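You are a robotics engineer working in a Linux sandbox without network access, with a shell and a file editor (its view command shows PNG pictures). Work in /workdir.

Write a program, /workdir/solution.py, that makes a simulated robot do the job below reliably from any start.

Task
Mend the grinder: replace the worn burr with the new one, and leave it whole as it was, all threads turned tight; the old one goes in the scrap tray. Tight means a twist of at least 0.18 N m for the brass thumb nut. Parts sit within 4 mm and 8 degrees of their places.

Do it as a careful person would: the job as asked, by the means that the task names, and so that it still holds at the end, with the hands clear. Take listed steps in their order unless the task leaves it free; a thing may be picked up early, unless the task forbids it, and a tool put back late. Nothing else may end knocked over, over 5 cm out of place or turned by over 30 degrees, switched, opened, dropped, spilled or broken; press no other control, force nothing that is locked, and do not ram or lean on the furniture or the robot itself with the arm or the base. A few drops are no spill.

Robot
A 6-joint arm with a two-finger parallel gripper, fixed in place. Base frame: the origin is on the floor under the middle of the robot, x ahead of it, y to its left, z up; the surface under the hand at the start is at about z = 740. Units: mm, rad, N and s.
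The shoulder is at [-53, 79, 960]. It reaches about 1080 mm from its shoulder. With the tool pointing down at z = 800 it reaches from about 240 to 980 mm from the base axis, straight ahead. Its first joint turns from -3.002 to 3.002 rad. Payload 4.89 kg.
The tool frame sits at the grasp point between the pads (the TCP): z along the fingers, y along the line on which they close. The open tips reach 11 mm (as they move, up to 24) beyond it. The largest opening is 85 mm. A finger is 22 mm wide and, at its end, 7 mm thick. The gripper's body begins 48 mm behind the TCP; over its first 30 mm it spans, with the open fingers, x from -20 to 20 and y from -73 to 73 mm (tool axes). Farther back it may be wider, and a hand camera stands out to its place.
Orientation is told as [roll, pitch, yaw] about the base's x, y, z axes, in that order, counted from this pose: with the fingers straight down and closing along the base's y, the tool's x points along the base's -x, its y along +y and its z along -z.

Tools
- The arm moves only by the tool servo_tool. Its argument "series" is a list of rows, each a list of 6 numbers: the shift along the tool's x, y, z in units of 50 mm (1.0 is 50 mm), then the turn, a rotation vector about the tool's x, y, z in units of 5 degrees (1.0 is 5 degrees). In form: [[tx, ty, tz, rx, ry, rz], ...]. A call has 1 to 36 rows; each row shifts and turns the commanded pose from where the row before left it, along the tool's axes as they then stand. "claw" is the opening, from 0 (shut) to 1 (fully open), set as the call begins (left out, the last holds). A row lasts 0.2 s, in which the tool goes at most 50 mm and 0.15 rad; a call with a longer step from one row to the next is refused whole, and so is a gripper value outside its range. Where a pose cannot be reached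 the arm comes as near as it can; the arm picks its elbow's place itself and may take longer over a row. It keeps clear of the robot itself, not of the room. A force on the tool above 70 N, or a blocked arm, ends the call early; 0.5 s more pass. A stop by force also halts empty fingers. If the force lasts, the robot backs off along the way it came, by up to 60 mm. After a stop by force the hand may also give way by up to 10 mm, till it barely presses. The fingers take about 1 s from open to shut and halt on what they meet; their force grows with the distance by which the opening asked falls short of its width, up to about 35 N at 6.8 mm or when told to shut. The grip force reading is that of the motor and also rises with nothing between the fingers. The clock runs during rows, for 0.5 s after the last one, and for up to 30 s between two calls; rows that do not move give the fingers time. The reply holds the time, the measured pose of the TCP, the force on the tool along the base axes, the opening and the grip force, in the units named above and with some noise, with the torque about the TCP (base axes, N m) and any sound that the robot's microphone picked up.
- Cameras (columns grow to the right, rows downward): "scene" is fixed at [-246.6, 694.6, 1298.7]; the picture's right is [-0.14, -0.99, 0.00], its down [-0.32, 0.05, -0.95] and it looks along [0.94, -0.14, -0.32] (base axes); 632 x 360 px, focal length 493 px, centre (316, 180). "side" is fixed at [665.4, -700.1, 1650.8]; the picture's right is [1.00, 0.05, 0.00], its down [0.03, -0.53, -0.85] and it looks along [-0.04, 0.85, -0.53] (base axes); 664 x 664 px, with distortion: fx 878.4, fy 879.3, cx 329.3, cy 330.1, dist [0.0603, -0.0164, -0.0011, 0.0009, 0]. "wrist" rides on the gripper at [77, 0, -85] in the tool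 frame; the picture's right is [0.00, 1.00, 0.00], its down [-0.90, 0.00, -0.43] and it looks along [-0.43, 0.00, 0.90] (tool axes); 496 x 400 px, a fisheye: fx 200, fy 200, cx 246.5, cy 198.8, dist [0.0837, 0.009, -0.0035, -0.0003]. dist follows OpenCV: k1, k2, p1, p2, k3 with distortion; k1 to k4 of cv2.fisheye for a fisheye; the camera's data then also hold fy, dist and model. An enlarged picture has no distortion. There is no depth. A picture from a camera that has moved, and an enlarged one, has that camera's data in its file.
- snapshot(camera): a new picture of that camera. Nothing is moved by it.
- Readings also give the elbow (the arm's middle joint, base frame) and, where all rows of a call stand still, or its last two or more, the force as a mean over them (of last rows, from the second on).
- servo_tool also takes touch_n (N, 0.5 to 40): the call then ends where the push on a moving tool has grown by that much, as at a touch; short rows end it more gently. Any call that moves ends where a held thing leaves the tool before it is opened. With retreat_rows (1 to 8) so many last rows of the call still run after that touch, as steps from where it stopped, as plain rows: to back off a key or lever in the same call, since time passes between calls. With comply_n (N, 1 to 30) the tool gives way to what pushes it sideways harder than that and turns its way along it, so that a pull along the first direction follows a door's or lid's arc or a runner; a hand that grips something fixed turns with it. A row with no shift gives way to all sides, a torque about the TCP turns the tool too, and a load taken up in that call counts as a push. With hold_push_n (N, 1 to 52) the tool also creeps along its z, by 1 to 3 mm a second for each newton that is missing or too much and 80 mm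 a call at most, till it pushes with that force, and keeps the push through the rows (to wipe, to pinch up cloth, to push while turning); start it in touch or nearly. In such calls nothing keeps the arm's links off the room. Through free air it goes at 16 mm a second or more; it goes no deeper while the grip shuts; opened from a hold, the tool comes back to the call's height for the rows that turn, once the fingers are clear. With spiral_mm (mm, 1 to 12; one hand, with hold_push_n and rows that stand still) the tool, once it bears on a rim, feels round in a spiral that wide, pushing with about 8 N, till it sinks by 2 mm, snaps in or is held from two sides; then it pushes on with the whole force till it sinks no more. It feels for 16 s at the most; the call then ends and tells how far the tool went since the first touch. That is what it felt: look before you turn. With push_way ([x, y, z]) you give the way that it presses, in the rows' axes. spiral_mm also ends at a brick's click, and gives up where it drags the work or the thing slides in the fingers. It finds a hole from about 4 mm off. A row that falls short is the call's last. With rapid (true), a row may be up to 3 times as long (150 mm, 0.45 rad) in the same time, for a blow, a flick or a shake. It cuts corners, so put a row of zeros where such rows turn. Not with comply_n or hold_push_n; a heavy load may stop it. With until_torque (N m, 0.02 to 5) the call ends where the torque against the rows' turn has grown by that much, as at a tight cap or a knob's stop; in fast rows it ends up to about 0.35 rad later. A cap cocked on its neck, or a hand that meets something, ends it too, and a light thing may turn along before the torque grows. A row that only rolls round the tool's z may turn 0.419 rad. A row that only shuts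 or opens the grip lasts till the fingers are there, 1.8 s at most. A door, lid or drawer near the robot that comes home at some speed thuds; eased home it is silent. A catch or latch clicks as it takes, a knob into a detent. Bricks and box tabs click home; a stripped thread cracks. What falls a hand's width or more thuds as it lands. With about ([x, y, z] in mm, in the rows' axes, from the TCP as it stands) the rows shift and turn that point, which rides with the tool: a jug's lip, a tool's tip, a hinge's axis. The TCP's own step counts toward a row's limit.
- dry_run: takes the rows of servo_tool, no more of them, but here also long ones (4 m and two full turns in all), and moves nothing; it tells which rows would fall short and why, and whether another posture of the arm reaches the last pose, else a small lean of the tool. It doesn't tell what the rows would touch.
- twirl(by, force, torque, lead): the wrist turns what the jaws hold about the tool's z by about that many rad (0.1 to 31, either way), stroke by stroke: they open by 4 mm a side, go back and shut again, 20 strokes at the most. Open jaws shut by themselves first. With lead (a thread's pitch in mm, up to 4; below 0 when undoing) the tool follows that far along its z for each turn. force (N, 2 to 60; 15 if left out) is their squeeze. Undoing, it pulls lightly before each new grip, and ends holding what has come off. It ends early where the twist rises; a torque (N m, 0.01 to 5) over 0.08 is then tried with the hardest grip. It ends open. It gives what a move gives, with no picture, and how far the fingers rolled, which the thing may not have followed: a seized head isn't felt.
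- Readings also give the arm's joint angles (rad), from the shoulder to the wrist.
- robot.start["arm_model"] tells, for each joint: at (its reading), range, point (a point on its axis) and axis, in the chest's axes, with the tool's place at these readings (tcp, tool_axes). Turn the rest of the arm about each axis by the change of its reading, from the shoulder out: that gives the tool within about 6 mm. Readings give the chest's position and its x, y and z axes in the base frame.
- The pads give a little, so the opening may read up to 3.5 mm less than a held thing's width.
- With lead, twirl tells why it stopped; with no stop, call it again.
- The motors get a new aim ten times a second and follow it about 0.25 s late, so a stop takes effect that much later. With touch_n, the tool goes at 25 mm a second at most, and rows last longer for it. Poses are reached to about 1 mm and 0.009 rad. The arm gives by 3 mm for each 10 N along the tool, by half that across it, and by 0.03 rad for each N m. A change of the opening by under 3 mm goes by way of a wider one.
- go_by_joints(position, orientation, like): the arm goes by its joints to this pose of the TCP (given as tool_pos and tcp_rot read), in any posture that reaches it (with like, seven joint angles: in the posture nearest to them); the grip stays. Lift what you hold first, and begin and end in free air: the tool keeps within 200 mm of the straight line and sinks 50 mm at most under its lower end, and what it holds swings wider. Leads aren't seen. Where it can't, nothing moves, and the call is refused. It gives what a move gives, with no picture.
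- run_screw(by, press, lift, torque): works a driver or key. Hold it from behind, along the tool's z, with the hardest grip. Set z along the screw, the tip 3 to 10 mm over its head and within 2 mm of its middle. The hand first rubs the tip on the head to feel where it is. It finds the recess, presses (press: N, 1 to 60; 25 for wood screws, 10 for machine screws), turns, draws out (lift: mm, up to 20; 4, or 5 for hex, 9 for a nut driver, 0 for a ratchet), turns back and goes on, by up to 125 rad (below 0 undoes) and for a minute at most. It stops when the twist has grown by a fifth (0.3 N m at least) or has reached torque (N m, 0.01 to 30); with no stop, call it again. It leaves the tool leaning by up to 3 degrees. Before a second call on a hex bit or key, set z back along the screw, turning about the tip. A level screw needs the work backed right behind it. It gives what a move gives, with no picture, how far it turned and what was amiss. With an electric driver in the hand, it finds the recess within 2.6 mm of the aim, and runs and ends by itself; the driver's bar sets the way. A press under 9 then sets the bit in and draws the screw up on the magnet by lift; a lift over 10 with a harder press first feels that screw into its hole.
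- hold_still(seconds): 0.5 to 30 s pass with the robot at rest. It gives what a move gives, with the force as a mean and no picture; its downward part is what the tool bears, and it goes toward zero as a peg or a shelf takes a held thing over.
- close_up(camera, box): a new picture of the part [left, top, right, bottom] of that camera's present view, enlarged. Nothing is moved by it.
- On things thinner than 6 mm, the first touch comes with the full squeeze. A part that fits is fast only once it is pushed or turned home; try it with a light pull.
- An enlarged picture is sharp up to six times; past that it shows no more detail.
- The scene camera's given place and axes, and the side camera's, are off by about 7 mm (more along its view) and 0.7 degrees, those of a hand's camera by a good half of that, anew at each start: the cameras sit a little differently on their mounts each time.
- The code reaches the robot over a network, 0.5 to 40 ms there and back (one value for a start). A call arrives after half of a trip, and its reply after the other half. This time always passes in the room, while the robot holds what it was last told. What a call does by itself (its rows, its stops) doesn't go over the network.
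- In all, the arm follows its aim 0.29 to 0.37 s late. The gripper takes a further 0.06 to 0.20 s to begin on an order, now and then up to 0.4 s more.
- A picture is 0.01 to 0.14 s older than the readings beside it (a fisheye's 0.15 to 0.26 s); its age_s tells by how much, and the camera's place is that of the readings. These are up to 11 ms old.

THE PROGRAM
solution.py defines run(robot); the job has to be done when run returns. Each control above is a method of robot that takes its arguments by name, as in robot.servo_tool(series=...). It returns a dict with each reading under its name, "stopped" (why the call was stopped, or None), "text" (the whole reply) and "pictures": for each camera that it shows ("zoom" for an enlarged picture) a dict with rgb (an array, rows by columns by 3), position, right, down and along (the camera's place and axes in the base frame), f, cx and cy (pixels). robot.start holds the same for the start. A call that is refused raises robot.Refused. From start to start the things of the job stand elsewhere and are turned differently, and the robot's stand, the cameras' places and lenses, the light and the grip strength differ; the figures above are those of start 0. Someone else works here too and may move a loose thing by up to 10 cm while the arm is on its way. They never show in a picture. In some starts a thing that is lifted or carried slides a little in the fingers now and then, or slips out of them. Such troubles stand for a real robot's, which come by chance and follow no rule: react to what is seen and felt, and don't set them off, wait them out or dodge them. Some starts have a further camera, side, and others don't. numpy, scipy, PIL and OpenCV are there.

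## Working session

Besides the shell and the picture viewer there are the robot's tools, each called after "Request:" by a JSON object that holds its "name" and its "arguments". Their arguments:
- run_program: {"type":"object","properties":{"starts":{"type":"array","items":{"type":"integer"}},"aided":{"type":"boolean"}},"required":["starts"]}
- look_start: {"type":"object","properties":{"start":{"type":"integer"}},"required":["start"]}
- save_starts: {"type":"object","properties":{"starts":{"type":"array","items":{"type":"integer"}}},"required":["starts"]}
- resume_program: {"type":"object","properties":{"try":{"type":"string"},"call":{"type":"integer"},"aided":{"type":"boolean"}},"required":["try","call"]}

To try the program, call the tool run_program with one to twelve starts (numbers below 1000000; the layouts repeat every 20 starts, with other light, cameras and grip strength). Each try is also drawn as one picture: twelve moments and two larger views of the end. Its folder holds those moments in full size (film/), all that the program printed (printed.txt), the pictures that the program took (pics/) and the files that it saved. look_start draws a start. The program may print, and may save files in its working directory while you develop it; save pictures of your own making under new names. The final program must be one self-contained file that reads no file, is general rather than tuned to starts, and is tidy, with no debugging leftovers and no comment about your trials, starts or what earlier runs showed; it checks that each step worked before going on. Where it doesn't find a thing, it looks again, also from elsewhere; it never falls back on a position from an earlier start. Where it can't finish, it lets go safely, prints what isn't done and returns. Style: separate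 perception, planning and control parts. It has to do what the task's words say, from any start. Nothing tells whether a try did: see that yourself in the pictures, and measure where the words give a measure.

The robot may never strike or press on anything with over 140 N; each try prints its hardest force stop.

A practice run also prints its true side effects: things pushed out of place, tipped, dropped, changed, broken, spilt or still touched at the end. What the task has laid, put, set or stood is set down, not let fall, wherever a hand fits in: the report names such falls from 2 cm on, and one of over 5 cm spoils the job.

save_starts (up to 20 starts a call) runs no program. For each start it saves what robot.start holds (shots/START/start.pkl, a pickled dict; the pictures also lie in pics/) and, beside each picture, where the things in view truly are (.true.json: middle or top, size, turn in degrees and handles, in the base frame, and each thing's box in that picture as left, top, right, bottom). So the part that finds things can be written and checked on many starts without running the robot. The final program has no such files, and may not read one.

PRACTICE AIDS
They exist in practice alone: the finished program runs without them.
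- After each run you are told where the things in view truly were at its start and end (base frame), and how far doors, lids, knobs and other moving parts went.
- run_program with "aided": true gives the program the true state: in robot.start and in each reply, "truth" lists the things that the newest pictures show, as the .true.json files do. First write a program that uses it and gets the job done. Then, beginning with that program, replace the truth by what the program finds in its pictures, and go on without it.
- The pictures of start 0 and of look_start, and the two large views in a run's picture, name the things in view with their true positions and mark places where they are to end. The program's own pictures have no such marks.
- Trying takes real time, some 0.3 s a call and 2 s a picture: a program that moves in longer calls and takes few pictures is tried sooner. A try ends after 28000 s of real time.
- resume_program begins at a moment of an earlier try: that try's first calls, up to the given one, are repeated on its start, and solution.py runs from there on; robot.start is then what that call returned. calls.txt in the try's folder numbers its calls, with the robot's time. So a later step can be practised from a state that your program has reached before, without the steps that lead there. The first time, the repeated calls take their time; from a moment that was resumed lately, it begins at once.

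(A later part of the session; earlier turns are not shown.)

```bash
cd /workdir && sed -n 155,215p src/c_vision.py; cat src/e_detect.py
```

```text
        seen = ~view.masked(pose.apply(points))
        return points[seen], tangents[seen]


def support(shape, pose, views):
    """The share of a shape's edges that the pictures bear out, all directions counting alike."""
    total, count = 0.0, 0
    for view in views:
        points, tangents = shape.edges(pose, view)
        uv, normals = view.normals(pose.apply(points), tangents @ pose.R.T)
        uv, normals = uv[view.shows(uv)], normals[view.shows(uv)]
        if len(uv):
            slack = max(1.2, view.doubt(pose.p) * view.scale(pose.p))
            offset, weight = view.nearest_edges(uv, normals, max(2.5, 0.7 * slack))
            marks = weight * (np.abs(offset) < slack)
            total += len(uv) * np.average(marks, weights=1 / ((normals @ normals.T) ** 8).sum(1))
            count += len(uv)
    return total / max(count, 30)


def scan(shape, poses, views, shifts, step):
    """Tries each pose at each shift; returns (agreement, pose) for each, the best first."""
    results = []
    for pose in poses:
        total, count = np.zeros(len(shifts)), 0
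        for view in views:
            points, tangents = shape.edges(pose, view)
            every = max(1, len(points) // 90)
            points, tangents = pose.apply(points[::every]), tangents[::every] @ pose.R.T
            uv, normals = view.normals(points + shifts[:, None], tangents)
            total += view.agreement(uv, normals, 0.5 * step * view.scale(pose.p)).sum(1)
            count += len(points)
        results.append((total.max() / max(count, 30), pose.shifted(shifts[total.argmax()])))
    return sorted(results, key=lambda result: -result[0])


def sweep(shape, poses, views, middle, reach, step, room):
    """A scan in three dimensions, fast enough for very many poses; returns them shifted, the best first.

    The poses lie round the middle, and are shifted by up to reach along each axis. The pictures'
    edges are cast into a lattice once, sorted by their direction, so that trying a pose at all
    shifts takes only a few sums. A pose loses marks where room(points) is below zero.
    """
    def some(points):
        return points[np.linspace(0, len(points) - 1, 60).astype(int)]

    skin = shape.profile.points(step)
    size = np.linalg.norm(poses[0].apply(np.vstack([skin, shape.points])) - middle, axis=1).max()
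    axes = [span(each + size + 2 * step, step) for each in reach]
    shifts, strides = grid(*axes), [len(axes[1]) * len(axes[2]), len(axes[2]), 1]
    cells = np.flatnonzero((np.abs(shifts) <= reach).all(1))
    clash = (60 * np.clip(room(middle + shifts) + step, -3, 0)).astype(np.int16)
    casts = []
    for view in views:
        uv = view.project(middle + shifts)
        edges = view.sample(view.sharp_edges(0.5 * step * view.scale(middle)), uv) * view.shows(uv)[:, None]
        casts.append([(60 * edges @ way[:2]).astype(np.int16) for way in heading(circle(8))])
    results = []
    for pose in poses:
        lattices, places = [clash] * 60, [some(skin)]
        for view, cast in zip(views, casts):
# =============================================================================
# Perception: finding the things
# =============================================================================

ON_LEVEL = freedom([3 * EX, 3 * EY])
SLIDING = freedom([3 * EX, 3 * EY], [0.05 * UP])


def square(reach, step):
    return grid(span(reach, step), span(reach, step), [0])


def ground_points(view, pixels, z):
    """Where the rays through these pixels meet the level z, and whether they do so nearby."""
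    xy = (np.asarray(pixels, float) - view.middle) / view.focal
    if view.fisheye:
        a = np.linspace(0, 1.5, 60)
        bent = a * np.polyval([*view.lens[::-1], 1], a * a)
        xy = unit(xy) * np.tan(np.interp(np.linalg.norm(xy, axis=1), bent, a))[:, None]
    rays = unit(np.c_[xy, np.ones(len(xy))]) @ view.camera.R.T
    lengths = (z - view.camera.p[2]) / np.minimum(rays[:, 2], -1e-3)
    return view.camera.p + rays * lengths[:, None], lengths < 2000


def red_pixels(view):
    red, green, blue = cv2.GaussianBlur(view.rgb, (0, 0), 1).astype(float).transpose(2, 0, 1)
    mask = (red > 1.8 * green) & (red > 1.8 * blue) & (green < 1.45 * blue + 4) & (red > 40)
    return cv2.morphologyEx(mask.astype(np.uint8), cv2.MORPH_CLOSE, np.ones((7, 7), np.uint8))


def spot_red_body(view, level):
    """Rough places of red things of about the grinder's size, the likeliest first."""
    _, _, stats, centres = cv2.connectedComponentsWithStats(red_pixels(view))
    points, near = ground_points(view, centres, level + 60)
    places = []
    for point, area in zip(points[1:][near[1:]], stats[1:, cv2.CC_STAT_AREA][near[1:]]):
        size = area / view.scale(point) ** 2
        if 2000 < size < 30000 and 250 < apart(point, 0) < 1100:
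            places.append((size, at_height(point, level)))
    return [place for _, place in sorted(places, key=lambda entry: -entry[0])]


def find_fixture(shape, views, around, shifts, step, yaws):
    """The support and pose of a thing that stands level, at one of these shifts and turns."""
    fits = []
    for _, pose in scan(shape, [Pose.level(around, yaw) for yaw in yaws], views, shifts, step)[:3]:
        pose = refine(shape, pose, views, SLIDING * 3, 1.5 * step)
        turned = [Pose.level(pose.p, pose.yaw + more) for more in span(0.04, 0.02)]
        finer = scan(shape, turned, views, square(step, step / 4), step / 4)[0][1]
        fits += [pose, refine(shape, finer, views, SLIDING, step / 3)]
    return max(((support(shape, pose, views), pose) for pose in fits), key=lambda fit: fit[0])


def find_body(view, guess):
    """The support and pose of the grinder's body, which its colour tells from the square base before it."""
    fits = [find_fixture(GRINDER_BODY, [view], guess, square(105, 5), 5, yaws) for yaws in circle(48).reshape(4, -1)]
    reds = [red_pixels(view)[cover(view, grinder_solids(pose)[:1], 2)].sum() for _, pose in fits]
    return max((fit for fit, red in zip(fits, reds) if red >= 0.94 * max(reds)), key=lambda fit: fit[0])


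def calibrate(views, lid, mount):
    """The wrist camera's true mount and the lid's pose, from views of the lid from all sides."""
    misfits = []
    for view in views:
        pose = scan(LID.shape, [lid], [view], square(16, 2), 2)[0][1]
        pose = refine(LID.shape, pose, [view], freedom(4 * np.eye(3)), 4.0)
        misfits.append(match_edges(LID.shape, pose, [view], 0.6))

    def place(x):
        trial = mount @ Pose(3 * x[:3], turn(0.006 * x[3:6]))
        for view in views:
            view.camera = view.tool @ trial
        return trial, lid.shifted(x[6:] * [20, 20, 1])

    def misfit(x, softness):
        pose = place(x)[1]
        return np.concatenate([each(pose) for each in misfits]) / softness

    x = np.zeros(9)
    for softness in (30, 8, 2):
        x = solve(lambda trial: misfit(trial, softness), x)
    for reach in (1.0, 0.5):
        misfits = [match_edges(LID.shape, place(x)[1], views, reach)]
        x = solve(lambda trial: misfit(trial, 1), x)
    return place(x)


class TableMap:
    """Where the table shows bare, on a grid round the grinder."""

    STEP = 5.0

    def __init__(self, views, middle):
        self.origin = middle - 800 * FLAT
        cells = np.arange(0, 1600, self.STEP)
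        self.points = (self.origin + grid(cells, cells, [0])).reshape(len(cells), len(cells), 3)
        near = apart(self.points, middle) < 250
        self.bare = np.zeros(near.shape, bool)
        colours = []
        for view in views:
            uv = view.project(self.points)
            calm = (view.tensor(1.0)[0][..., 0] < 0.02 ** 2) & (view.rgb.max(2) > 60)
            patches = view.sample(ndimage.label(ndimage.binary_opening(calm))[0], uv) * view.shows(uv)
            seen = patches == np.bincount(patches[near & (patches > 0)], minlength=2).argmax()
            self.bare |= seen & (patches > 0)
            colours.append(view.sample(view.rgb, uv[seen & near]))
        self.warmth = warmth(np.vstack(colours))
        whole = np.zeros(near.shape, np.uint8)
        cv2.fillConvexPoly(whole, cv2.convexHull(np.argwhere(self.bare)[:, ::-1].astype(np.int32)), 1)
        self._to_edge = ndimage.distance_transform_edt(whole) * self.STEP
        self._to_clutter = ndimage.distance_transform_edt(self.bare) * self.STEP

    def _look_up(self, image, points):
        at = np.clip(np.rint((points - self.origin)[..., :2] / self.STEP), 0, len(image) - 1).astype(int)
        return image[at[..., 0], at[..., 1]]

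    def to_edge(self, points):
        return self._look_up(self._to_edge, points)

    def to_clutter(self, points):
        return self._look_up(self._to_clutter, points)

    def cells(self, every):
        points = self.points[::every, ::every].reshape(-1, 3)
        return points[self.to_edge(points) > 0]


def warmth(colours):
    """How much redder than blue these colours are."""
    colours = colours.astype(float) + 5
    return float(np.median(np.log(colours[:, 0] / colours[:, 2])))


def find_on_table(shape, views, scene, every, yaws, proof):
    """The pose of a fixture anywhere on the table, or None."""
    cells = scene.table.cells(every)
    cells = cells[(apart(cells, scene.grinder.p) > 110) & (scene.table.to_clutter(cells) < 20)]
    quality, pose = find_fixture(shape, views, scene.grinder.p, (cells - scene.grinder.p) * FLAT,
                                 every * TableMap.STEP, scene.grinder.yaw + np.radians(yaws))
    return pose if quality > proof else None


def cover(view, solids, margin):
    """The pixels on which these solids show."""
    mask = np.zeros(view.size[::-1], np.uint8)
    for solid in solids:
        points = solid.points(20)
        points = points[view.camera.local(points)[:, 2] > 20]
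        if len(points) > 2:
            outline = np.clip(view.project(points), -8000, 8000).astype(np.int32)
            cv2.fillConvexPoly(mask, cv2.convexHull(outline), 1)
    return ndimage.distance_transform_edt(mask == 0) < margin if mask.any() else mask > 0


def strange_spots(view, scene, part):
    """Places on the table where the view shows a thing that is not accounted for, the most like the part first."""
    free = ~cover(view, [*scene.solids(but=part), *view.screens], 6)
    weighted = np.dstack([np.log(view.rgb + 20.0), np.ones(free.shape)]) * free[..., None]
    fine, coarse = [blurred[..., :3] / (blurred[..., 3:] + 1e-6)
                    for blurred in (cv2.GaussianBlur(weighted, (0, 0), blur) for blur in (1.2, 4))]
    busy = free & (np.abs(fine - coarse).max(2) > 0.03)
    points, near = ground_points(view, np.argwhere(busy)[:, ::-1], scene.level)
    busy[busy] = near & (scene.table.to_edge(points) > 15)
    busy = ndimage.binary_fill_holes(ndimage.binary_closing(busy, iterations=4))
    labels, count = ndimage.label(ndimage.binary_opening(busy, np.ones((7, 7))))
    spots = []
    for label in range(1, count + 1):
        points = ground_points(view, np.argwhere(labels == label)[:, ::-1], scene.level + part.height / 2)[0]
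        (x, y), sides, _ = cv2.minAreaRect(points[:, :2].astype(np.float32))
        spots.append((np.abs(np.log(np.divide(sides, 2 * part.radius + 6))).max(), np.array([x, y, scene.level])))
    return [spot for misfit, spot in sorted(spots, key=lambda entry: entry[0]) if misfit < 1]


def or_better(part, pose, views, leeway):
    """The support and the pose as it is, or fitted with more leeway if that is clearly better."""
    freer = refine(part.shape, pose, views, leeway, 3.0)
    plain, better = support(part.shape, pose, views), support(part.shape, freer, views)
    differs = angle(freer.axis, pose.axis) > np.radians(2) or np.linalg.norm(freer.p - pose.p) > 1.5
    return (better, freer) if differs and better > plain + 0.06 else (plain, pose)


def right_colour(part, pose, views, scene):
    if part.warm is None:
        return True
    patch = pose.apply(UP * part.height * 0.7 + square(0.5 * part.radius, 1.0))
    colours = np.vstack([view.sample(view.rgb, view.project(patch)) for view in views])
    return (warmth(colours) - scene.table.warmth > 0.22) == part.warm


def find_part(part, guess, views, scene):
    """The support and pose of a part that lies about as guessed."""
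    step = 1.0 if part.radius < 30 else 2.0
    pose = scan(part.shape, [guess], views, square(12, step), step)[0][1]
    turns = [0.1 * UP] * bool(part.keyed or np.sin(pose.tilt) > 0.2)
    pose = refine(part.shape, pose, views, freedom([3 * EX, 3 * EY], turns), 1.5 * step)
    if not right_colour(part, pose, views, scene):
        return 0.0, None
    turns = [0.05 * pose.R[:, 0], 0.05 * pose.R[:, 1]] + [0.1 * pose.axis] * part.keyed
    return or_better(part, pose, views, freedom(3 * np.eye(3), turns))


def find_anyhow(part, views, scene, middle, reach):
    """The support and pose of a part that lies in any attitude, within reach of the middle along each axis."""
    step = max(2.0, part.radius / 11)
    poses = [Pose(middle - axis * part.height / 2, swing(UP, axis))
             for axis in sphere(200) if axis[2] > 0 or not part.even]
    ranked, guesses = sweep(part.shape, poses, views, middle, reach, step, partial(scene.room, but=part)), []
    for pose in ranked:
        if len(guesses) < 8 and all(np.linalg.norm(pose.p - other.p) > 4 * step or angle(pose.axis, other.axis) > 0.35
                                    for other in guesses):
            guesses += [pose] if part.even else [pose, min(ranked, key=lambda other: other.axis @ pose.axis)]
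    fits = [fit_freely(part, pose, views, 1.5 * step) for pose in guesses]
    fits = [(support(part.shape, pose, views), pose) for pose in fits
            if scene.room(part.solid(pose).points(5), part).min() > -2 - step and right_colour(part, pose, views, scene)]
    return max(fits, key=lambda fit: fit[0], default=(0.0, None))


def fit_freely(part, pose, views, reach):
    """Fits a part that may be shifted, tipped and turned."""
    tips = [0.2 * pose.R[:, 0], 0.2 * pose.R[:, 1]]
    pose = refine(part.shape, pose, views, freedom(3 * np.eye(3), tips), reach)
    if part.keyed:
        spins = [pose @ Pose.level((0, 0, 0), spin) for spin in np.arange(0, part.period, 0.13)]
        pose = scan(part.shape, spins, views, np.zeros((1, 3)), reach / 3)[0][1]
    return refine(part.shape, pose, views, freedom(3 * np.eye(3), tips + [0.1 * pose.axis] * part.keyed), reach / 2)


def find_in_hand(part, pose, view):
    """The support and pose of a held part, which may have slid or tipped between the pads."""
    x, y, z = view.tool.R.T
    slides = grid(span(5, 1), [0], np.arange(-4.0, 13)) @ view.tool.R.T
    spins = span(0.15, 0.05) if part.keyed else [0]
    pose = scan(part.shape, [pose @ Pose.level((0, 0, 0), a) for a in spins], [view], slides, 1.0)[0][1]
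    shifts, spin = [2 * x, y, 2 * z], [0.05 * pose.axis] * part.keyed
    pose = refine(part.shape, pose, [view], freedom(shifts, spin), 1.5)
    return or_better(part, pose, [view], freedom(shifts, spin + [0.1 * x, 0.1 * y]))
```

```bash
cd /workdir && cat src/f_planning.py
```

```text
# =============================================================================
# Planning
# =============================================================================

TIP_MARGIN, HAND_MARGIN, TRAVEL_MARGIN = 0.5, 6.0, 12.0
LINK_RADIUS = 50.0
ELBOW_CORNER = (20, -70)  # behind and to the right of this, the elbow meets the robot's own body
PITCHES = np.radians(np.arange(-55, 60, 5))


def reaching(point, yaw=0.0, lean=0.0):
    """Tool axes with the fingers down, leaning away from the base; yaw 0 has the camera nearest it."""
    return turn(UP * bearing(point)) @ turn(-EY * lean) @ turn(UP * yaw) @ TOOL_DOWN


@lru_cache(maxsize=None)
def hand_points(width):
    """Points of the hand in the tool's frame, and the room that each needs."""
    blocks = hand_blocks(Pose(), width) + [Block(Pose(), *CAMERA_BLOCK)]
    tips = np.vstack([block.points(4) for block in blocks[:2]] + [block.points(8) for block in blocks[2:4]])
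    rest = np.vstack([block.points(20) for block in blocks[4:]])
    return np.vstack([tips, rest]), np.r_[np.full(len(tips), TIP_MARGIN), np.full(len(rest), HAND_MARGIN)]


def arch(heights):
    """The lowest curve with no dips that passes over these heights."""
    heights = np.array(heights, float)
    for start in range(len(heights) - 2):
        slopes = (heights[start + 1:] - heights[start]) / np.arange(1, len(heights) - start)
        heights[start + 1] = heights[start] + slopes.max()
    return heights


@dataclass
class Grip:
    """How a part sits in the hand."""
    part: Part
    hold: Hold
    pose: Pose              # of the part, in the tool's frame
    drawback: float = 0.0   # how much less safe it is than a deep grip in the middle of the pads

    @property
    def widths(self):
        return self.hold.width, self.hold.opening

    def tool(self, pose):
        """Where the tool is when the part is at that pose."""
        return pose @ self.pose.inverse()


def grip_by(part, hold, spin, lean=0.0, slide=0.0, aside=0.0, depth=0.0):
    """The grip that leans about the line of closing, with the hold that far aside and behind the fingertips."""
    R = turn(spin * (EX if hold.endwise else UP)) @ turn(EY * lean) @ TOOL_DOWN
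    ahead = depth - 7 * hold.endwise - tip_reach(hold.width)
    tool = Pose(UP * (hold.height + slide) + R @ (aside, -hold.offset, ahead), R)
    return Grip(part, hold, tool.inverse(), depth and 14 / depth + 0.03 * aside ** 2 + 0.3 * abs(slide))


def top_grips(part):
    return [grip_by(part, part.top_hold, spin) for spin in circle(part.facets)]


@lru_cache(maxsize=None)
def approaches(part, hold, lean):
    """The (slide, aside, depth) by which a leaning hand gets at a hold without meeting the rest of the part."""
    coming = np.vstack([hand_points(hold.opening)[0] - UP * back for back in (0, 10, 25)])

    def clear(way):
        solid = part.solid(grip_by(part, hold, np.pi / 2, lean, *way).pose)
        return solid.distance(hand_points(hold.width)[0]).min() > -1.5 and solid.distance(coming).min() > 1
    return list(filter(clear, product({-hold.leeway, 0, hold.leeway}, span(8, 4), (2.5, 5, 8))))


def other_grips(scene, part, pose):
    """For each direction from which the part can be gripped as it lies, the grip that suits its surroundings."""
    for hold, lean in product(part.holds, circle(36)):
        tips = np.vstack([block.points(4) for block in hand_blocks(Pose(), hold.opening)[:2]])
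        for spin in (-np.pi / 2, np.pi / 2) if hold.endwise else bearing(UP @ pose.R) + circle(24):
            if grip_by(part, hold, spin, lean).tool(pose).axis[2] < -0.45 and approaches(part, hold, lean):
                grips = [grip_by(part, hold, spin, lean, *way) for way in approaches(part, hold, lean)]
                room = scene.room(np.array([grip.tool(pose).apply(tips) for grip in grips]), part).min(1)
                under = np.maximum([-grip.pose.local(tips)[:, 2].min() for grip in grips], 0)
                costs = np.array([grip.drawback for grip in grips]) + 0.3 * under + tightness(room - TIP_MARGIN)
                yield grips[costs.argmin()]


def tightness(spare):
    return np.where(spare < 0, np.inf, 8 / (1 + np.abs(spare)))


def seat_goals(scene, grip):
    """The goals (see Planner.delivery) that fit a part to the grinder, turned as it was."""
    turns = circle(round(2 * np.pi / grip.part.period) if grip.part.period else 24)
    yield 0.0, (scene.seat(grip.part) @ Pose.level((0, 0, 0), a) for a in turns)


def rest_goals(places, tilt, grip):
    """The goals that leave a part at that tilt on one of the places (see Planner.places)."""
    part, options = grip.part, []
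    for pitch in PITCHES:
        R = turn(EY * pitch) @ TOOL_DOWN @ grip.pose.R
        off = abs(angle(R[:, 2], UP) - tilt)
        if off < (part.lean if np.sin(tilt) < 0.1 else np.radians(12)):
            options.append((20 * pitch ** 2 + 200 * off ** 2, pitch, turn(-UP * bearing(R[:, 2])) @ R))
    for strain, pitch, R in sorted(options, key=lambda option: option[0])[:5]:
        for (spot, ways), gap in product(places, (0, 4, 8, 12) if abs(pitch) > 0.2 else (0,)):
            yield strain, [part.resting(turn(UP * way) @ R, spot + UP * gap) for way in ways]


def tray_goals(scene, tilt, grip):
    """The goals that leave a part in the tray, in its middle or nearer the robot."""
    toward = unit(scene.tray.local(UP * scene.level)) * (34, 22, 0)
    spots = [scene.tray.apply(share * toward + UP * TRAY_FLOOR) for share in (0, 0.6, 1)]
    return rest_goals([(spot, circle(12)) for spot in spots], tilt, grip)


class Kinematics:
    """The arm's joints, from the robot's own model of them."""

    def __init__(self, start):
        model = start['arm_model']
        chest = Pose(start['chest position'], np.transpose(start['chest axes']))
        self.real = np.linalg.norm(model['axis'], axis=1) > 0.5
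        self.points = chest.apply(model['point'])[self.real]
        self.axes = (model['axis'] @ chest.R.T)[self.real]
        self.home = np.array(model['at'])[self.real]
        self.low, self.high = np.array(model['range'])[self.real].T
        self.tool = chest @ Pose(model['tcp'], np.transpose(model['tool_axes']))

    def chain(self, angles):
        """A point and the axis of each joint, and the tool's pose."""
        moved, points, axes = Pose(), [], []
        for point, axis, change in zip(self.points, self.axes, angles - self.home):
            points.append(moved.apply(point))
            axes.append(moved.R @ axis)
            moved = moved @ Pose().turned(turn(axis * change), point)
        return np.array(points), np.array(axes), moved @ self.tool

    def angles(self, goal, near):
        """The joint angles of a tool pose in the posture near those given; None if out of range."""
        angles = near.copy()
        for _ in range(25):
            points, axes, tool = self.chain(angles)
            error = np.r_[(goal.p - tool.p) / 500, turn_between(tool.R, goal.R)]
            if np.abs(error).max() < 1e-3:
                angles[-1] = wrap(angles[-1])
                in_range = ((angles > self.low + 0.2) & (angles < self.high - 0.2)).all()
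                return angles if in_range and (points[2, :2] > ELBOW_CORNER).any() else None
            slopes = np.c_[np.cross(axes, tool.p - points) / 500, axes]
            step = np.linalg.solve(slopes @ slopes.T + 1e-4 * np.eye(6), slopes @ error)
            angles += step / max(1, 2 * np.abs(step).max())
        return None

    def links(self, angles):
        """Points along the middle of the arm, from the elbow to the wrist."""
        points, axes, _ = self.chain(angles)
        corners = [*points[2:5], points[4] + axes[4] * ((points[5] - points[4]) @ axes[4])]
        return np.vstack([np.linspace(a, b, 8) for a, b in zip(corners, corners[1:])])


class Planner:
    """Chooses grips, places, viewpoints and routes that are in reach and clear of the scene."""

    def __init__(self, scene, kinematics):
        self.scene, self.kinematics = scene, kinematics

    def posture(self, tool):
        near = self.kinematics.home.copy()
        near[0] += wrap(bearing(tool.p) - bearing(self.kinematics.tool.p))
        return self.kinematics.angles(tool, near)

    def within_reach(self, tool):
        """The tool pose, moved away from the robot if the elbow needs that."""
        options = (tool.shifted(unit(tool.p * FLAT) * out) for out in range(0, 300, 20))
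        return next((option for option in options if self.posture(option) is not None), tool)

    def cost(self, tool, widths, but=None, rise=0.0, give=0.0):
        """How crowded and twisted a tool pose is, as are the ways up and back from it; infinite if impossible.

        give is how much higher the tool may stop, where it goes down by touch.
        """
        scene = self.scene
        points, margins = map(np.concatenate, zip(*map(hand_points, widths)))
        points, margins = tool.apply(points) + UP * give, margins + scene.berth
        spare, over_table = 20.0, (points[:, 2] - margins).min() - scene.level
        for away in (0, rise / 2 * UP, -rise / 4 * tool.axis) if rise else (0,):
            spare = min(spare, (scene.distance(points + away, but) - margins).min()) if over_table > 0 else -1
            if spare < 0:
                return np.inf
        angles = self.posture(tool)
        if angles is None or (rise and self.kinematics.angles(tool.shifted(UP * rise), angles) is None):
            return np.inf
        spare = min(spare, scene.room(self.kinematics.links(angles), but).min() - LINK_RADIUS - HAND_MARGIN)
        return 20 - spare + tightness(min(spare, over_table)) + 3 * abs(angles[-1]) + 20 * angle(tool.axis, -UP) ** 2

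    def delivery(self, grip, goals):
        """The tool pose that puts a held part at a goal, or None.

        goals(grip) gives groups of equally good poses of the part, each with its strain, the least first.
        """
        for _, group in goals(grip):
            tools = [grip.tool(goal) for goal in group]
            costs = [self.cost(tool, grip.widths, grip.part, 60, 2) for tool in tools]
            if np.isfinite(min(costs)):
                return tools[np.argmin(costs)]
        return None

    def pickup(self, part, grips, choices):
        """The best grip for the first of these goals that the part can be brought to: (tool, hold, goals) or None."""
        pose = self.scene.poses[part]
        if self.scene.on_axis(part, pose) and pose.tilt < 0.12:
            pose = Pose.level(pose.p, pose.yaw)
        options = [(self.cost(grip.tool(pose), grip.widths, part, 60) + grip.drawback, grip) for grip in grips]
        for goals in choices:
            totals = [(cost + next(goals(grip), [np.inf])[0], grip) for cost, grip in options if np.isfinite(cost)]
            for total, grip in sorted(totals, key=lambda option: option[0])[:30]:
                if np.isfinite(total) and self.delivery(grip, goals):
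                    return grip.tool(pose), grip.hold, goals
        return None

    def places(self, part, near, tilt):
        """Spots to leave a part on at that tilt, each with the directions in which its top may then point."""
        places = [(spot, [way for way in circle(12) if np.sin(tilt) < 0.1 or self._can_lean(part, spot, way)])
                  for spot in self._free_spots(part, near)]
        return [(spot, ways) for spot, ways in places if ways]

    def _can_lean(self, part, spot, way):
        """Whether the hand can lean over a spot from that direction, as it must to stand up a part that lies there."""
        axes = [turn(UP * way) @ turn(EY * 0.8) @ turn(UP * yaw) @ TOOL_DOWN for yaw in (0, np.pi)]
        return any(np.isfinite(self.cost(Pose(spot + UP * 22 - 15 * R[:, 2], R), (FULL_OPENING,), part, 60)) for R in axes)

    def _free_spots(self, part, near):
        """A few well separated spots on the bare table with room round them, the nearest first."""
        scene = self.scene
        cells = scene.table.cells(4)
        room = np.min([self.scene.distance(cells + UP * z, part) for z in (5, 45)], axis=0)
        if part is not NEW_BURR and NEW_BURR in scene.poses:
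            room = np.minimum(room, apart(cells, scene.poses[NEW_BURR].p) - 60)
        cells = cells[(room > part.radius + 65) & (scene.table.to_clutter(cells) > part.radius + 20)
                      & (scene.table.to_edge(cells) > part.radius + 100) & (np.abs(apart(cells, 0) - 640) < 220)]
        spots = []
        for cell in cells[np.argsort(apart(cells, near))]:
            if len(spots) < 6 and all(apart(cell, spot) > 120 for spot in spots):
                spots.append(at_height(cell, scene.level))
        return spots

    def vantage(self, point, distance, slant, asides=(0,), yaws=(0, -0.8, 0.8, -1.6, 1.6)):
        """Tool poses, shifted aside from one another, whose camera sees the point from about that far.

        The line of sight leans by slant from the tool's z toward the fingers.
        """
        sight = np.array([-np.sin(slant), 0, np.cos(slant)])
        for farther, lean, yaw in product((0, 30, 80, 150, 230), (0, 0.2, 0.4, 0.6), yaws):
            R, target = reaching(point, yaw, lean), CAMERA_PLACE + (distance + farther) * sight
            tools = [Pose(point - R @ (target + EY * aside), R) for aside in asides]
            if all(self.sees(tool, point) and self.cost(tool, (FULL_OPENING,)) < 16 + 20 * lean ** 2 for tool in tools):
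                return tools
        raise Setback('there is no place to look from')

    def sees(self, tool, point):
        return not any(block.crossed(point, tool.apply(CAMERA_PLACE)) for block in self.scene.screens())

    def route(self, start, goal, outline):
        """Poses that take the outline (points in the tool's frame) in a low arch from over start to over goal."""
        options = []
        for bulge in (0, 60, 120, 200):
            poses = self._over(self._between(start, goal, bulge), outline)
            options.append((sum(self.posture(pose) is None for pose in poses[1:-1:2]), poses))
            if options[-1][0] == 0:
                break
        return min(options, key=lambda option: option[0])[1]

    def _between(self, start, goal, bulge):
        """Poses from start to goal that bulge away from the robot, and turn the way the wrist can."""
        ends = self.posture(start), self.posture(goal)
        count = 2 + int(max(apart(start.p, goal.p) / 10, np.linalg.norm(turn_between(start.R, goal.R)) / 0.1))
        poses = [start.toward(goal, share) for share in np.linspace(0, 1, count)]
        if ends[0] is not None and ends[1] is not None and abs(ends[0][-1] - ends[1][-1]) > 1.5:
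            shares = np.linspace(0, 1, max(count, 30))
            poses = [Pose(start.toward(goal, share).p, self.kinematics.chain(angles)[2].R)
                     for share, angles in zip(shares, np.linspace(*ends, len(shares)))]
            poses[0], poses[-1] = start, goal
        bulges = min(bulge, apart(start.p, goal.p) / 2) * np.sin(np.linspace(0, np.pi, len(poses)))
        return [pose.shifted(unit(pose.p * FLAT) * out) for pose, out in zip(poses, bulges)]

    def _over(self, poses, outline):
        """The poses, raised until the outline and the wrist are clear of everything."""
        scene = self.scene
        swept = np.array([pose.apply(outline) for pose in poses])
        wrists = np.array([self._wrist(pose) for pose in poses])
        headroom = 60 if apart(poses[0].p, poses[-1].p) > 80 else TRAVEL_MARGIN
        lifts = np.maximum(scene.level + max(headroom, scene.berth) - swept[..., 2].min(1), 0)
        while True:
            lifts = arch(lifts)
            rise = lifts[:, None, None] * UP
            room = np.minimum(scene.distance(swept + rise).min(1), scene.distance(wrists + rise).min(1) - LINK_RADIUS)
            short = TRAVEL_MARGIN + scene.berth - room
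            if short.max() <= 0:
                return [pose.shifted(UP * lift) for pose, lift in zip(poses, lifts)]
            lifts += np.maximum(short, 3) * (short > 0)

    def _wrist(self, tool):
        angles = self.posture(tool)
        return np.tile(tool.apply(UP * -250), (16, 1)) if angles is None else self.kinematics.links(angles)[8:]
```

```bash
cd /workdir && cat src/g_control.py src/h_looking.py
```

```text
# =============================================================================
# Control
# =============================================================================

ROW_SHIFT, ROW_TURN, MOST_ROWS = 50.0, np.radians(5), 36
STILL = [0.0] * 6


def paced(poses, step):
    """A pose for each row along a chain of poses, at most step apart, starting and ending slowly."""
    marks = np.cumsum([0] + [max(np.linalg.norm(b.p - a.p) / step, np.linalg.norm(turn_between(a.R, b.R)) / 0.13)
                             for a, b in zip(poses, poses[1:])])
    if marks[-1] < 0.1 / step:
        return []
    rows = np.arange(int(marks[-1]) + 4)
    speeds = np.minimum(1, np.minimum((rows + 1) / 2.5, (len(rows) - rows) / 4))
    places = np.interp(np.cumsum(speeds) / speeds.sum() * marks[-1], marks, np.arange(len(poses)))
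    links = np.minimum(places.astype(int), len(poses) - 2)
    return [poses[link].toward(poses[link + 1], place - link) for link, place in zip(links, places)]


class Arm:
    """Moves the tool through poses, and keeps the commanded pose (aim) and the latest readings."""

    def __init__(self, robot):
        self.robot = robot
        self._read(robot.start)
        self.aim = self.pose

    def _read(self, reply):
        self.pose = Pose(reply['tool_pos'], Rotation.from_euler('xyz', reply['tcp_rot']).as_matrix() @ TOOL_DOWN)
        self.width, self.stopped = reply['width'], reply['stopped'] or ''

    def _send(self, rows, **options):
        self._read(self.robot.servo_tool(series=rows, **options))
        if self.stopped or 'hold_push_n' in options:
            self.aim = self.pose
        if 'left the tool' in self.stopped:
            raise Dropped('the part slipped out of the fingers')
        if 'passed its limit' in self.stopped or (self.stopped and set(options) <= {'claw'}):
            raise Setback('the arm was stopped: ' + self.stopped)

    def follow(self, poses, rest=2, **options):
        """One row for each pose, then rows at rest; ends early at a stop that the options ask for."""
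        poses = list(poses) + [poses[-1] if poses else self.aim] * rest
        for first in range(0, len(poses), MOST_ROWS):
            rows = []
            for pose in poses[first:first + MOST_ROWS]:
                shift, twist = self.aim.local(pose.p), turn_between(self.aim.R, pose.R) @ self.aim.R
                shift, twist = shift * (np.linalg.norm(shift) > 0.1), twist * (np.linalg.norm(twist) > 0.002)
                rows.append([*(shift / ROW_SHIFT).tolist(), *(twist / ROW_TURN).tolist()])
                self.aim = self.aim @ Pose(shift, turn(twist))
            self._send(rows, **options)
            if self.stopped:
                return

    def move(self, poses, **options):
        """Follows poses through free air. The arm's error is mostly chance, so little of it is taken as bias."""
        self.follow(poses, **options)
        error = self.pose.p - self.aim.p
        if np.linalg.norm(error) > 8:
            self.aim = self.pose
            raise Setback('the arm fell short of its pose')
        self.aim = self.aim.toward(self.pose, 0.15)

    def advance(self, way, length, touch, step):
        """Goes straight along a direction; tells whether a touch of that many N stopped it."""
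        start = self.aim
        gone = np.cumsum(np.minimum(step, 1 + 0.4 * np.arange(length + 1)))
        self.follow([start.shifted(way * each) for each in [*gone[gone < length], length]], touch_n=touch)
        if self.stopped:
            self.aim = start.shifted(way * ((self.pose.p - start.p) @ way))
        return bool(self.stopped)

    def probe(self, height, touch, step=2.0):
        """Goes straight up or down to a height, or until a touch."""
        rise = height - self.aim.p[2]
        return self.advance(UP * np.sign(rise), abs(rise), touch, step)

    def fingers(self, opening):
        self._send([STILL], claw=opening / FULL_OPENING)

    def feel_for_hole(self):
        self._send([STILL] * 3, hold_push_n=8, spiral_mm=3)

    def roll_pressing(self, by, push, **options):
        """Rolls about the tool's z, clockwise from above, while pushing along it."""
        count = int(abs(by) / 0.135) + 1
        self._send([[0.0] * 5 + [by / count / ROW_TURN]] * count + [STILL] * 2, hold_push_n=push, **options)

    def twirl(self, direction, torque):
        """Screws what is between the fingers down (1) or up (-1); returns the robot's account of it."""
        reply = self.robot.twirl(by=31 * direction, force=20, torque=torque, lead=THREAD_PITCH * direction)
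        self._read(reply)
        self.aim = self.pose
        return reply['text']


class Camera:
    """The wrist camera."""

    def __init__(self, robot, arm, scene):
        self.robot, self.arm, self.scene = robot, arm, scene
        self.sample = robot.start['pictures']['wrist']
        self.mount = arm.pose.inverse() @ View(self.sample).camera

    def _view(self, picture):
        tool = self.arm.pose
        return View(picture, tool, self.mount, hand_blocks(tool, self.arm.width) + self.scene.screens())

    def snapshot(self):
        return self._view(self.robot.snapshot(camera='wrist')['pictures']['wrist'])

    def zoom(self, point, radius):
        """An enlarged view of what lies within the radius of the point."""
        whole = self._view(self.sample)
        half = np.clip(radius * whole.scale(point), 20, 120)
        centre = np.clip(whole.project(point), half, whole.size - half)
        box = np.rint([centre - half, centre + half]).astype(int).ravel().tolist()
        return self._view(self.robot.close_up(camera='wrist', box=box)['pictures']['zoom'])


class Hand:
    """Takes, carries, sets down, fits and screws parts."""

    def __init__(self, arm, camera, planner, scene):
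        self.arm, self.camera, self.planner, self.scene = arm, camera, planner, scene
        self.grip = None

    @property
    def held(self):
        return self.grip and self.grip.part

    def held_pose(self):
        return self.arm.pose @ self.grip.pose

    def travel(self, goal, opening=FULL_OPENING):
        """Up, over all that is in the way, and down to the goal; empty fingers take the opening on the way."""
        arm = self.arm
        outline = [hand_points(round(arm.width))[0],
                   self.held.solid(self.grip.pose).points(12) if self.held else hand_points(opening)[0]]
        way = self.planner.route(arm.aim, goal, np.vstack(outline))
        rise, onward = paced([arm.aim, way[0]], 15), paced(way, 25 if self.held else 40) + paced([way[-1], goal], 15)
        if self.held or abs(arm.width - opening) < 3:
            arm.move(rise + onward)
        else:
            arm.follow(rise, rest=0)
            arm.move(onward, claw=opening / FULL_OPENING)
        self._check_width()

    def _check_width(self):
        if self.held and not self.grip.hold.felt(self.arm.width, 6):
            raise Dropped(f'the {self.held.name} is not between the fingers')

    def take(self, part, tool, hold):
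        """Comes in to the tool pose along the fingers, and grips the part."""
        fingertips = tool.apply(UP * tip_reach(hold.opening))
        back = ((fingertips - part.solid(self.scene.poses[part]).points()) @ tool.axis).max() + 8
        hover = tool.shifted(-back * tool.axis)
        self.travel(hover.shifted(UP * 8), hold.opening)
        self.arm.move(paced([self.arm.aim, hover], 6))
        length = (tool.p - self.arm.aim.p) @ tool.axis
        if self.arm.advance(tool.axis, length, 6, 3.0) and (tool.p - self.arm.pose.p) @ tool.axis > 1.5:
            self.arm.advance(-tool.axis, length, 15, 3.0)
            raise Setback(f'the fingers met something short of the {part.name}')
        self.arm.fingers(0)
        if not hold.felt(self.arm.width, 4):
            self.arm.fingers(hold.opening)
            raise Setback(f'the fingers missed the {part.name}')
        self.grip = Grip(part, hold, tool.inverse() @ self.scene.poses.pop(part))

    def lift(self):
        """Draws the held part off the grinder or the table; tells whether it came free."""
        part, pose, start = self.held, self.held_pose(), self.arm.aim.p[2]
        rise = 0 if self.scene.on_table(part, pose) else self.scene.seat(part).p[2] + part.entry - part.extent(pose)[0]
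        if self.arm.probe(start + max(rise, 0) + 8, 8, 4.0):
            self.arm.probe(start, 15)
            return False
        self._check_width()
        return True

    def release(self):
        """Opens the fingers, and notes where the part is likely to lie."""
        part, pose, opening, scene = self.held, self.held_pose(), self.grip.hold.opening, self.scene
        if scene.on_table(part, pose):
            pose = part.settled(pose, scene.floor(part.middle(pose)))
        scene.poses[part], self.grip = scene.corrected(part, pose), None
        self.arm.fingers(opening)

    def _delivery(self, goals):
        tool = self.planner.delivery(self.grip, goals)
        if tool is None:
            raise Setback(f'there is no clear way to put the {self.held.name} down')
        return tool

    def bring(self, goals, entry=0.0):
        """Carries the held part to just over where it will touch; returns the tool's height at the goal."""
        part = self.held
        self.travel(self._delivery(goals).shifted(UP * (entry + 16)))
        pose = self.held_pose()
        view = self.camera.zoom(part.middle(pose), 1.25 * part.radius + 10)
        quality, pose = find_in_hand(part, pose, view)
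        if quality > 0.75 * part.proof:
            self.grip.pose = view.tool.inverse() @ pose
        tool = self._delivery(goals)
        hover = tool.shifted(UP * (entry + 5))
        if apart(hover.p, self.arm.aim.p) > 6 or np.linalg.norm(turn_between(hover.R, self.arm.aim.R)) > 0.1:
            self.travel(hover.shifted(UP * 11))
        self.arm.move(paced([self.arm.aim, hover], 6))
        return tool.p[2]

    def set_down(self, goals):
        height = self.bring(goals)
        for touch in (3, 6):
            self.arm.probe(height - 12, touch, 1.5)
            if self.arm.pose.p[2] < height + 4:
                return self.release()
        raise Setback(f'something is under the {self.held.name}')

    def insert(self, goals):
        """Lowers the held part onto its seat, feeling for the way where it catches."""
        part = self.held
        for _ in range(2):
            height = self.bring(goals, part.entry)
            for catch in range(4):
                if catch:
                    self.arm.feel_for_hole()
                if not self.arm.probe(height - 7, 5):
                    raise Setback(f'there is no seat under the {part.name}')
                if self.arm.pose.p[2] < height + 2.5:
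                    return self.release()
            self.lift()
        raise Setback(f'the {part.name} does not go down to its seat')

    def unscrew(self):
        """Turns the held nut up its thread; tells whether it came off and is still held."""
        if 'still held' not in self.arm.twirl(-1, 0.6):
            return False
        self.arm.fingers(0)
        return self.lift()

    def start_thread(self, goals):
        """Sets the held nut on the shaft, turns it back till it lies true, then on until it holds."""
        for _ in range(3):
            height = self.bring(goals, NUT.entry)
            self.arm.probe(height, 3, 1.0)
            if self.arm.pose.p[2] > height + NUT.entry:
                self.arm.feel_for_hole()
            self.arm.roll_pressing(-2.1, 4)
            self.arm.roll_pressing(4.5, 4, until_torque=0.25)
            if not self.lift():
                return self.release()
        raise Setback('the thumb nut does not catch its thread')

    def tighten(self):
        """Screws the held nut home; tells whether the twist rose to tight."""
        return any('rose to the torque' in self.arm.twirl(1, 1.7 * TIGHT_TORQUE) for _ in range(3))


# =============================================================================
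# Looking: takes the camera to where things are, and keeps the scene up to date
# =============================================================================

CLOSE_SLANT, HIGH_SLANT = 0.37, 0.12
ORBIT = (-2.2, -0.75, 0.75, 2.2)
# Yaw, pitch and roll of the tool, and the lid's place in its frame, for calibrating the camera.
CALIBRATION = [(0, 0, 0, (-40, 0, 210)), (1.5, 0, 0.3, (0, 0, 110)), (1.5, 0, 0, (0, 0, 72)),
               (0, -0.35, 0, (0, 0, 72)), (0, 0, 0, (30, -40, 72)), (0, 0, 0, (30, 40, 72)), (0, 0, 0, (0, 0, 72)),
               (-1.5, 0, 0, (0, 0, 72)), (-1.5, 0, 0, (60, 0, 100)), (-1.5, 0.2, 0, (-30, 0, 150))]
# How far short of the grinder and to its left the hand stands, and its lean, for a view of the table.
OVERVIEWS = [(260, 0, 0.25), (170, -230, 0.0), (170, 230, 0.3)]


class Lookout:
    def __init__(self, robot, hand, camera, planner, scene):
        self.robot, self.hand, self.camera, self.planner, self.scene = robot, hand, camera, planner, scene

    def get_bearings(self):
        """Finds the grinder, calibrates the camera on its lid, and finds what else is on the table."""
        scene = self.scene
        scene.grinder = self.find_grinder()
        scene.poses = {part: scene.seat(part) for part in [*COVERS, WORN_BURR]}
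        self.calibrate()
        self.map_table()
        return self.locate(NEW_BURR)

    def overview(self, target, short, aside, lean):
        outward = unit(target * FLAT)
        spot = outward * np.clip(apart(target, 0) - short, 350, 680) + aside * np.cross(UP, outward)
        tool = Pose(at_height(spot, self.scene.level + 420), reaching(target, 0, lean))
        self.hand.travel(self.planner.within_reach(tool))
        return self.camera.snapshot()

    def views(self, point, radius, distance):
        """Two enlarged views of a point from different sides."""
        views = []
        for tool in self.planner.vantage(point, distance, CLOSE_SLANT, (-30, 30)):
            self.hand.travel(tool)
            views.append(self.camera.zoom(point, radius))
        return views

    def orbit(self, point, radius, distance):
        """Enlarged views of a point from all round, as far as the arm gets there."""
        views = []
        for yaw in ORBIT:
            with suppress(Setback):
                self.hand.travel(self.planner.vantage(point, distance, CLOSE_SLANT, yaws=[yaw])[0])
                views.append(self.camera.zoom(point, radius))
        return views

    def grinder_guesses(self):
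        level = self.scene.level
        if self.scene.grinder:
            yield self.scene.grinder.p
        yield from spot_red_body(View(self.robot.snapshot(camera='scene')['pictures']['scene']), level)
        yield from spot_red_body(self.camera.snapshot(), level)
        for way in bearing(self.hand.arm.pose.p) + np.array([0, 0.6, -0.6]):
            yield from spot_red_body(self.overview(600 * heading(way), 250, 0, 0.25), level)

    def find_grinder(self):
        for guess in self.grinder_guesses():
            quality, pose = find_body(self.overview(guess, *OVERVIEWS[0]), guess)
            if quality > 0.5:
                return pose
        raise Setback('the grinder is not to be seen')

    def calibrate(self):
        scene, views = self.scene, []
        middle = scene.seat(LID).apply(UP * 10)
        for yaw, pitch, roll, place in CALIBRATION:
            R = reaching(middle, yaw) @ turn(EY * pitch) @ turn(-EX * roll)
            tool = Pose(middle - R @ place, R)
            if self.planner.posture(tool) is not None:
                self.hand.travel(tool)
                views.append(self.camera.zoom(middle, 65))
        mount, lid = calibrate(views, scene.seat(LID), self.camera.mount)
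        if support(LID.shape, lid, views) < 0.5:
            raise Setback('the lid does not show clearly enough to calibrate the camera')
        self.camera.mount, scene.level = mount, lid.p[2] - LID.seat
        scene.move_grinder(Pose.level(at_height(lid.p, scene.level), scene.grinder.yaw))

    def map_table(self):
        scene = self.scene
        views = [self.overview(scene.grinder.p, *place) for place in OVERVIEWS]
        scene.table = TableMap(views, scene.grinder.p)
        scene.tray = find_on_table(TRAY, views, scene, 1, np.arange(0, 180, 10), 0.5) or scene.tray
        scene.card = find_on_table(CARD, views, scene, 3, span(80, 5), 0.4) or scene.card

    def look_round(self):
        """Finds anew all that stands on the table, but for the parts."""
        pose = self.find_grinder()
        if apart(pose.p, self.scene.grinder.p) > 5:
            self.scene.move_grinder(pose)
        self.map_table()

    def locate_tray(self):
        scene = self.scene
        for _ in range(3):
            if scene.tray:
                self.hand.travel(self.planner.vantage(scene.tray.p, 240, CLOSE_SLANT)[0])
                view = self.camera.zoom(scene.tray.p + UP * 25, 130)
                quality, pose = find_fixture(TRAY, [view], scene.tray.p, square(100, 4), 4, circle(36)[:18])
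                if quality > 0.45:
                    scene.tray = pose
                    return
            self.look_round()
        raise Setback('the scrap tray is not to be seen')

    def locate_shaft(self):
        scene = self.scene
        for _ in range(3):
            views = self.views(scene.grinder.apply(UP * 125), 70, 190)
            quality, pose = find_fixture(GRINDER_TOP, views, scene.grinder.p, square(12, 1.5), 1.5, [scene.grinder.yaw])
            if quality > 0.4:
                if apart(pose.p, scene.grinder.p) > 0.8:
                    scene.move_grinder(pose)
                return
            self.look_round()
        raise Setback('the shaft is not to be seen')

    def sightings(self, part, centre):
        """Places round the centre where a high view shows something that may be the part."""
        try:
            self.hand.travel(self.planner.vantage(centre + UP * 110, 320, HIGH_SLANT)[0])
        except Setback:
            return []
        return strange_spots(self.camera.zoom(centre, 260), self.scene, part)[:3]

    def tiles(self, near, spacing):
        """The centres of high views that cover the table, the nearest first."""
        centres = near + square(660, spacing)
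        centres = centres[(self.scene.table.to_edge(centres) > 0) & (np.abs(apart(centres, 0) - 620) < 430)]
        return centres[np.argsort(apart(centres, near))]

    def likely_places(self, part):
        """Where the middle of a missing part may be, ever less likely, and how far from there along each axis."""
        scene, close = self.scene, 14 + 0.4 * part.radius
        near = part.middle(scene.poses[part]) if part in scene.poses else scene.grinder.p

        def between(point, reach, low, high):
            return at_height(point, scene.level + (low + high) / 2), np.array([reach, reach, (high - low) / 2])

        def on_table(point, reach):
            return between(point, reach, 0, part.size + 16)

        def sighted(centres):
            return (on_table(spot, close) for centre in centres for spot in self.sightings(part, centre))

        def on_grinder():
            return between(scene.grinder.p, 62, 108, part.seat + part.entry + part.height + 4)

        def beside_grinder():
            return [on_table(scene.grinder.apply(side), 62) for side in 95 * np.array([-EY, EX, -EX, EY])]

        if part not in scene.poses:
            yield from sighted(self.tiles(near, 330))
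        elif apart(near, scene.grinder.p) < 130:
            yield on_grinder() if near[2] > scene.level + 100 else on_table(near, close)
            yield from sighted([scene.grinder.p])
            yield from beside_grinder()
        else:
            if near[2] < scene.level + 70:
                yield on_table(near, close)
            yield from sighted([at_height(near, scene.level)])
        for spacing in (330, 220):
            self.look_round()
            yield from sighted(self.tiles(near, spacing))
            yield on_grinder()
            if scene.tray:
                yield on_table(scene.tray.p, 62)
            yield from beside_grinder()
            yield on_table(near, 62)

    def inspect(self, part, middle, reach):
        """The pose of a part that lies in any attitude within reach of the middle; or None."""
        radius = 1.15 * reach[0] + part.radius
        views = self.orbit(middle, radius, 160 + 0.7 * radius)
        if len(views) < 2:
            return None
        quality, pose = find_anyhow(part, views, self.scene, middle, reach)
        if reach[0] > 50 and quality > 0.8 * part.proof:
            return self.inspect(part, part.middle(pose), np.full(3, 6 + 0.2 * part.radius))
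        return pose if quality > part.proof else None

    def confirm(self, part):
        """The pose of a part that lies about where it is believed to; or None."""
        guess = self.scene.poses[part]
        with suppress(Setback):
            views = self.views(part.middle(guess), 1.25 * part.radius + 12, 140 + 0.3 * part.radius + part.height / 2)
            quality, pose = find_part(part, guess, views, self.scene)
            return pose if quality > part.proof else None

    def search(self, part):
        self.scene.missing = part
        for middle, reach in self.likely_places(part):
            pose = self.inspect(part, middle, reach)
            if pose:
                self.scene.missing = None
                return pose
        raise Stuck(f'the {part.name} is not to be seen')

    def locate(self, part):
        """Finds a part from close by, wherever it has got to, and returns its pose."""
        scene = self.scene
        expected = part in scene.poses and part is not scene.missing
        pose = (self.confirm(part) if expected else None) or self.search(part)
        if part in scene.poses and not part.keyed:
            pose = Pose(pose.p, swing(scene.poses[part].axis, pose.axis) @ scene.poses[part].R)
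        if scene.seated(part, pose) and apart(pose.p, scene.grinder.p) > part.play:
            scene.move_grinder(Pose(at_height(pose.p, scene.level), scene.grinder.R))
        scene.poses[part] = scene.corrected(part, pose)
        return scene.poses[part]
```

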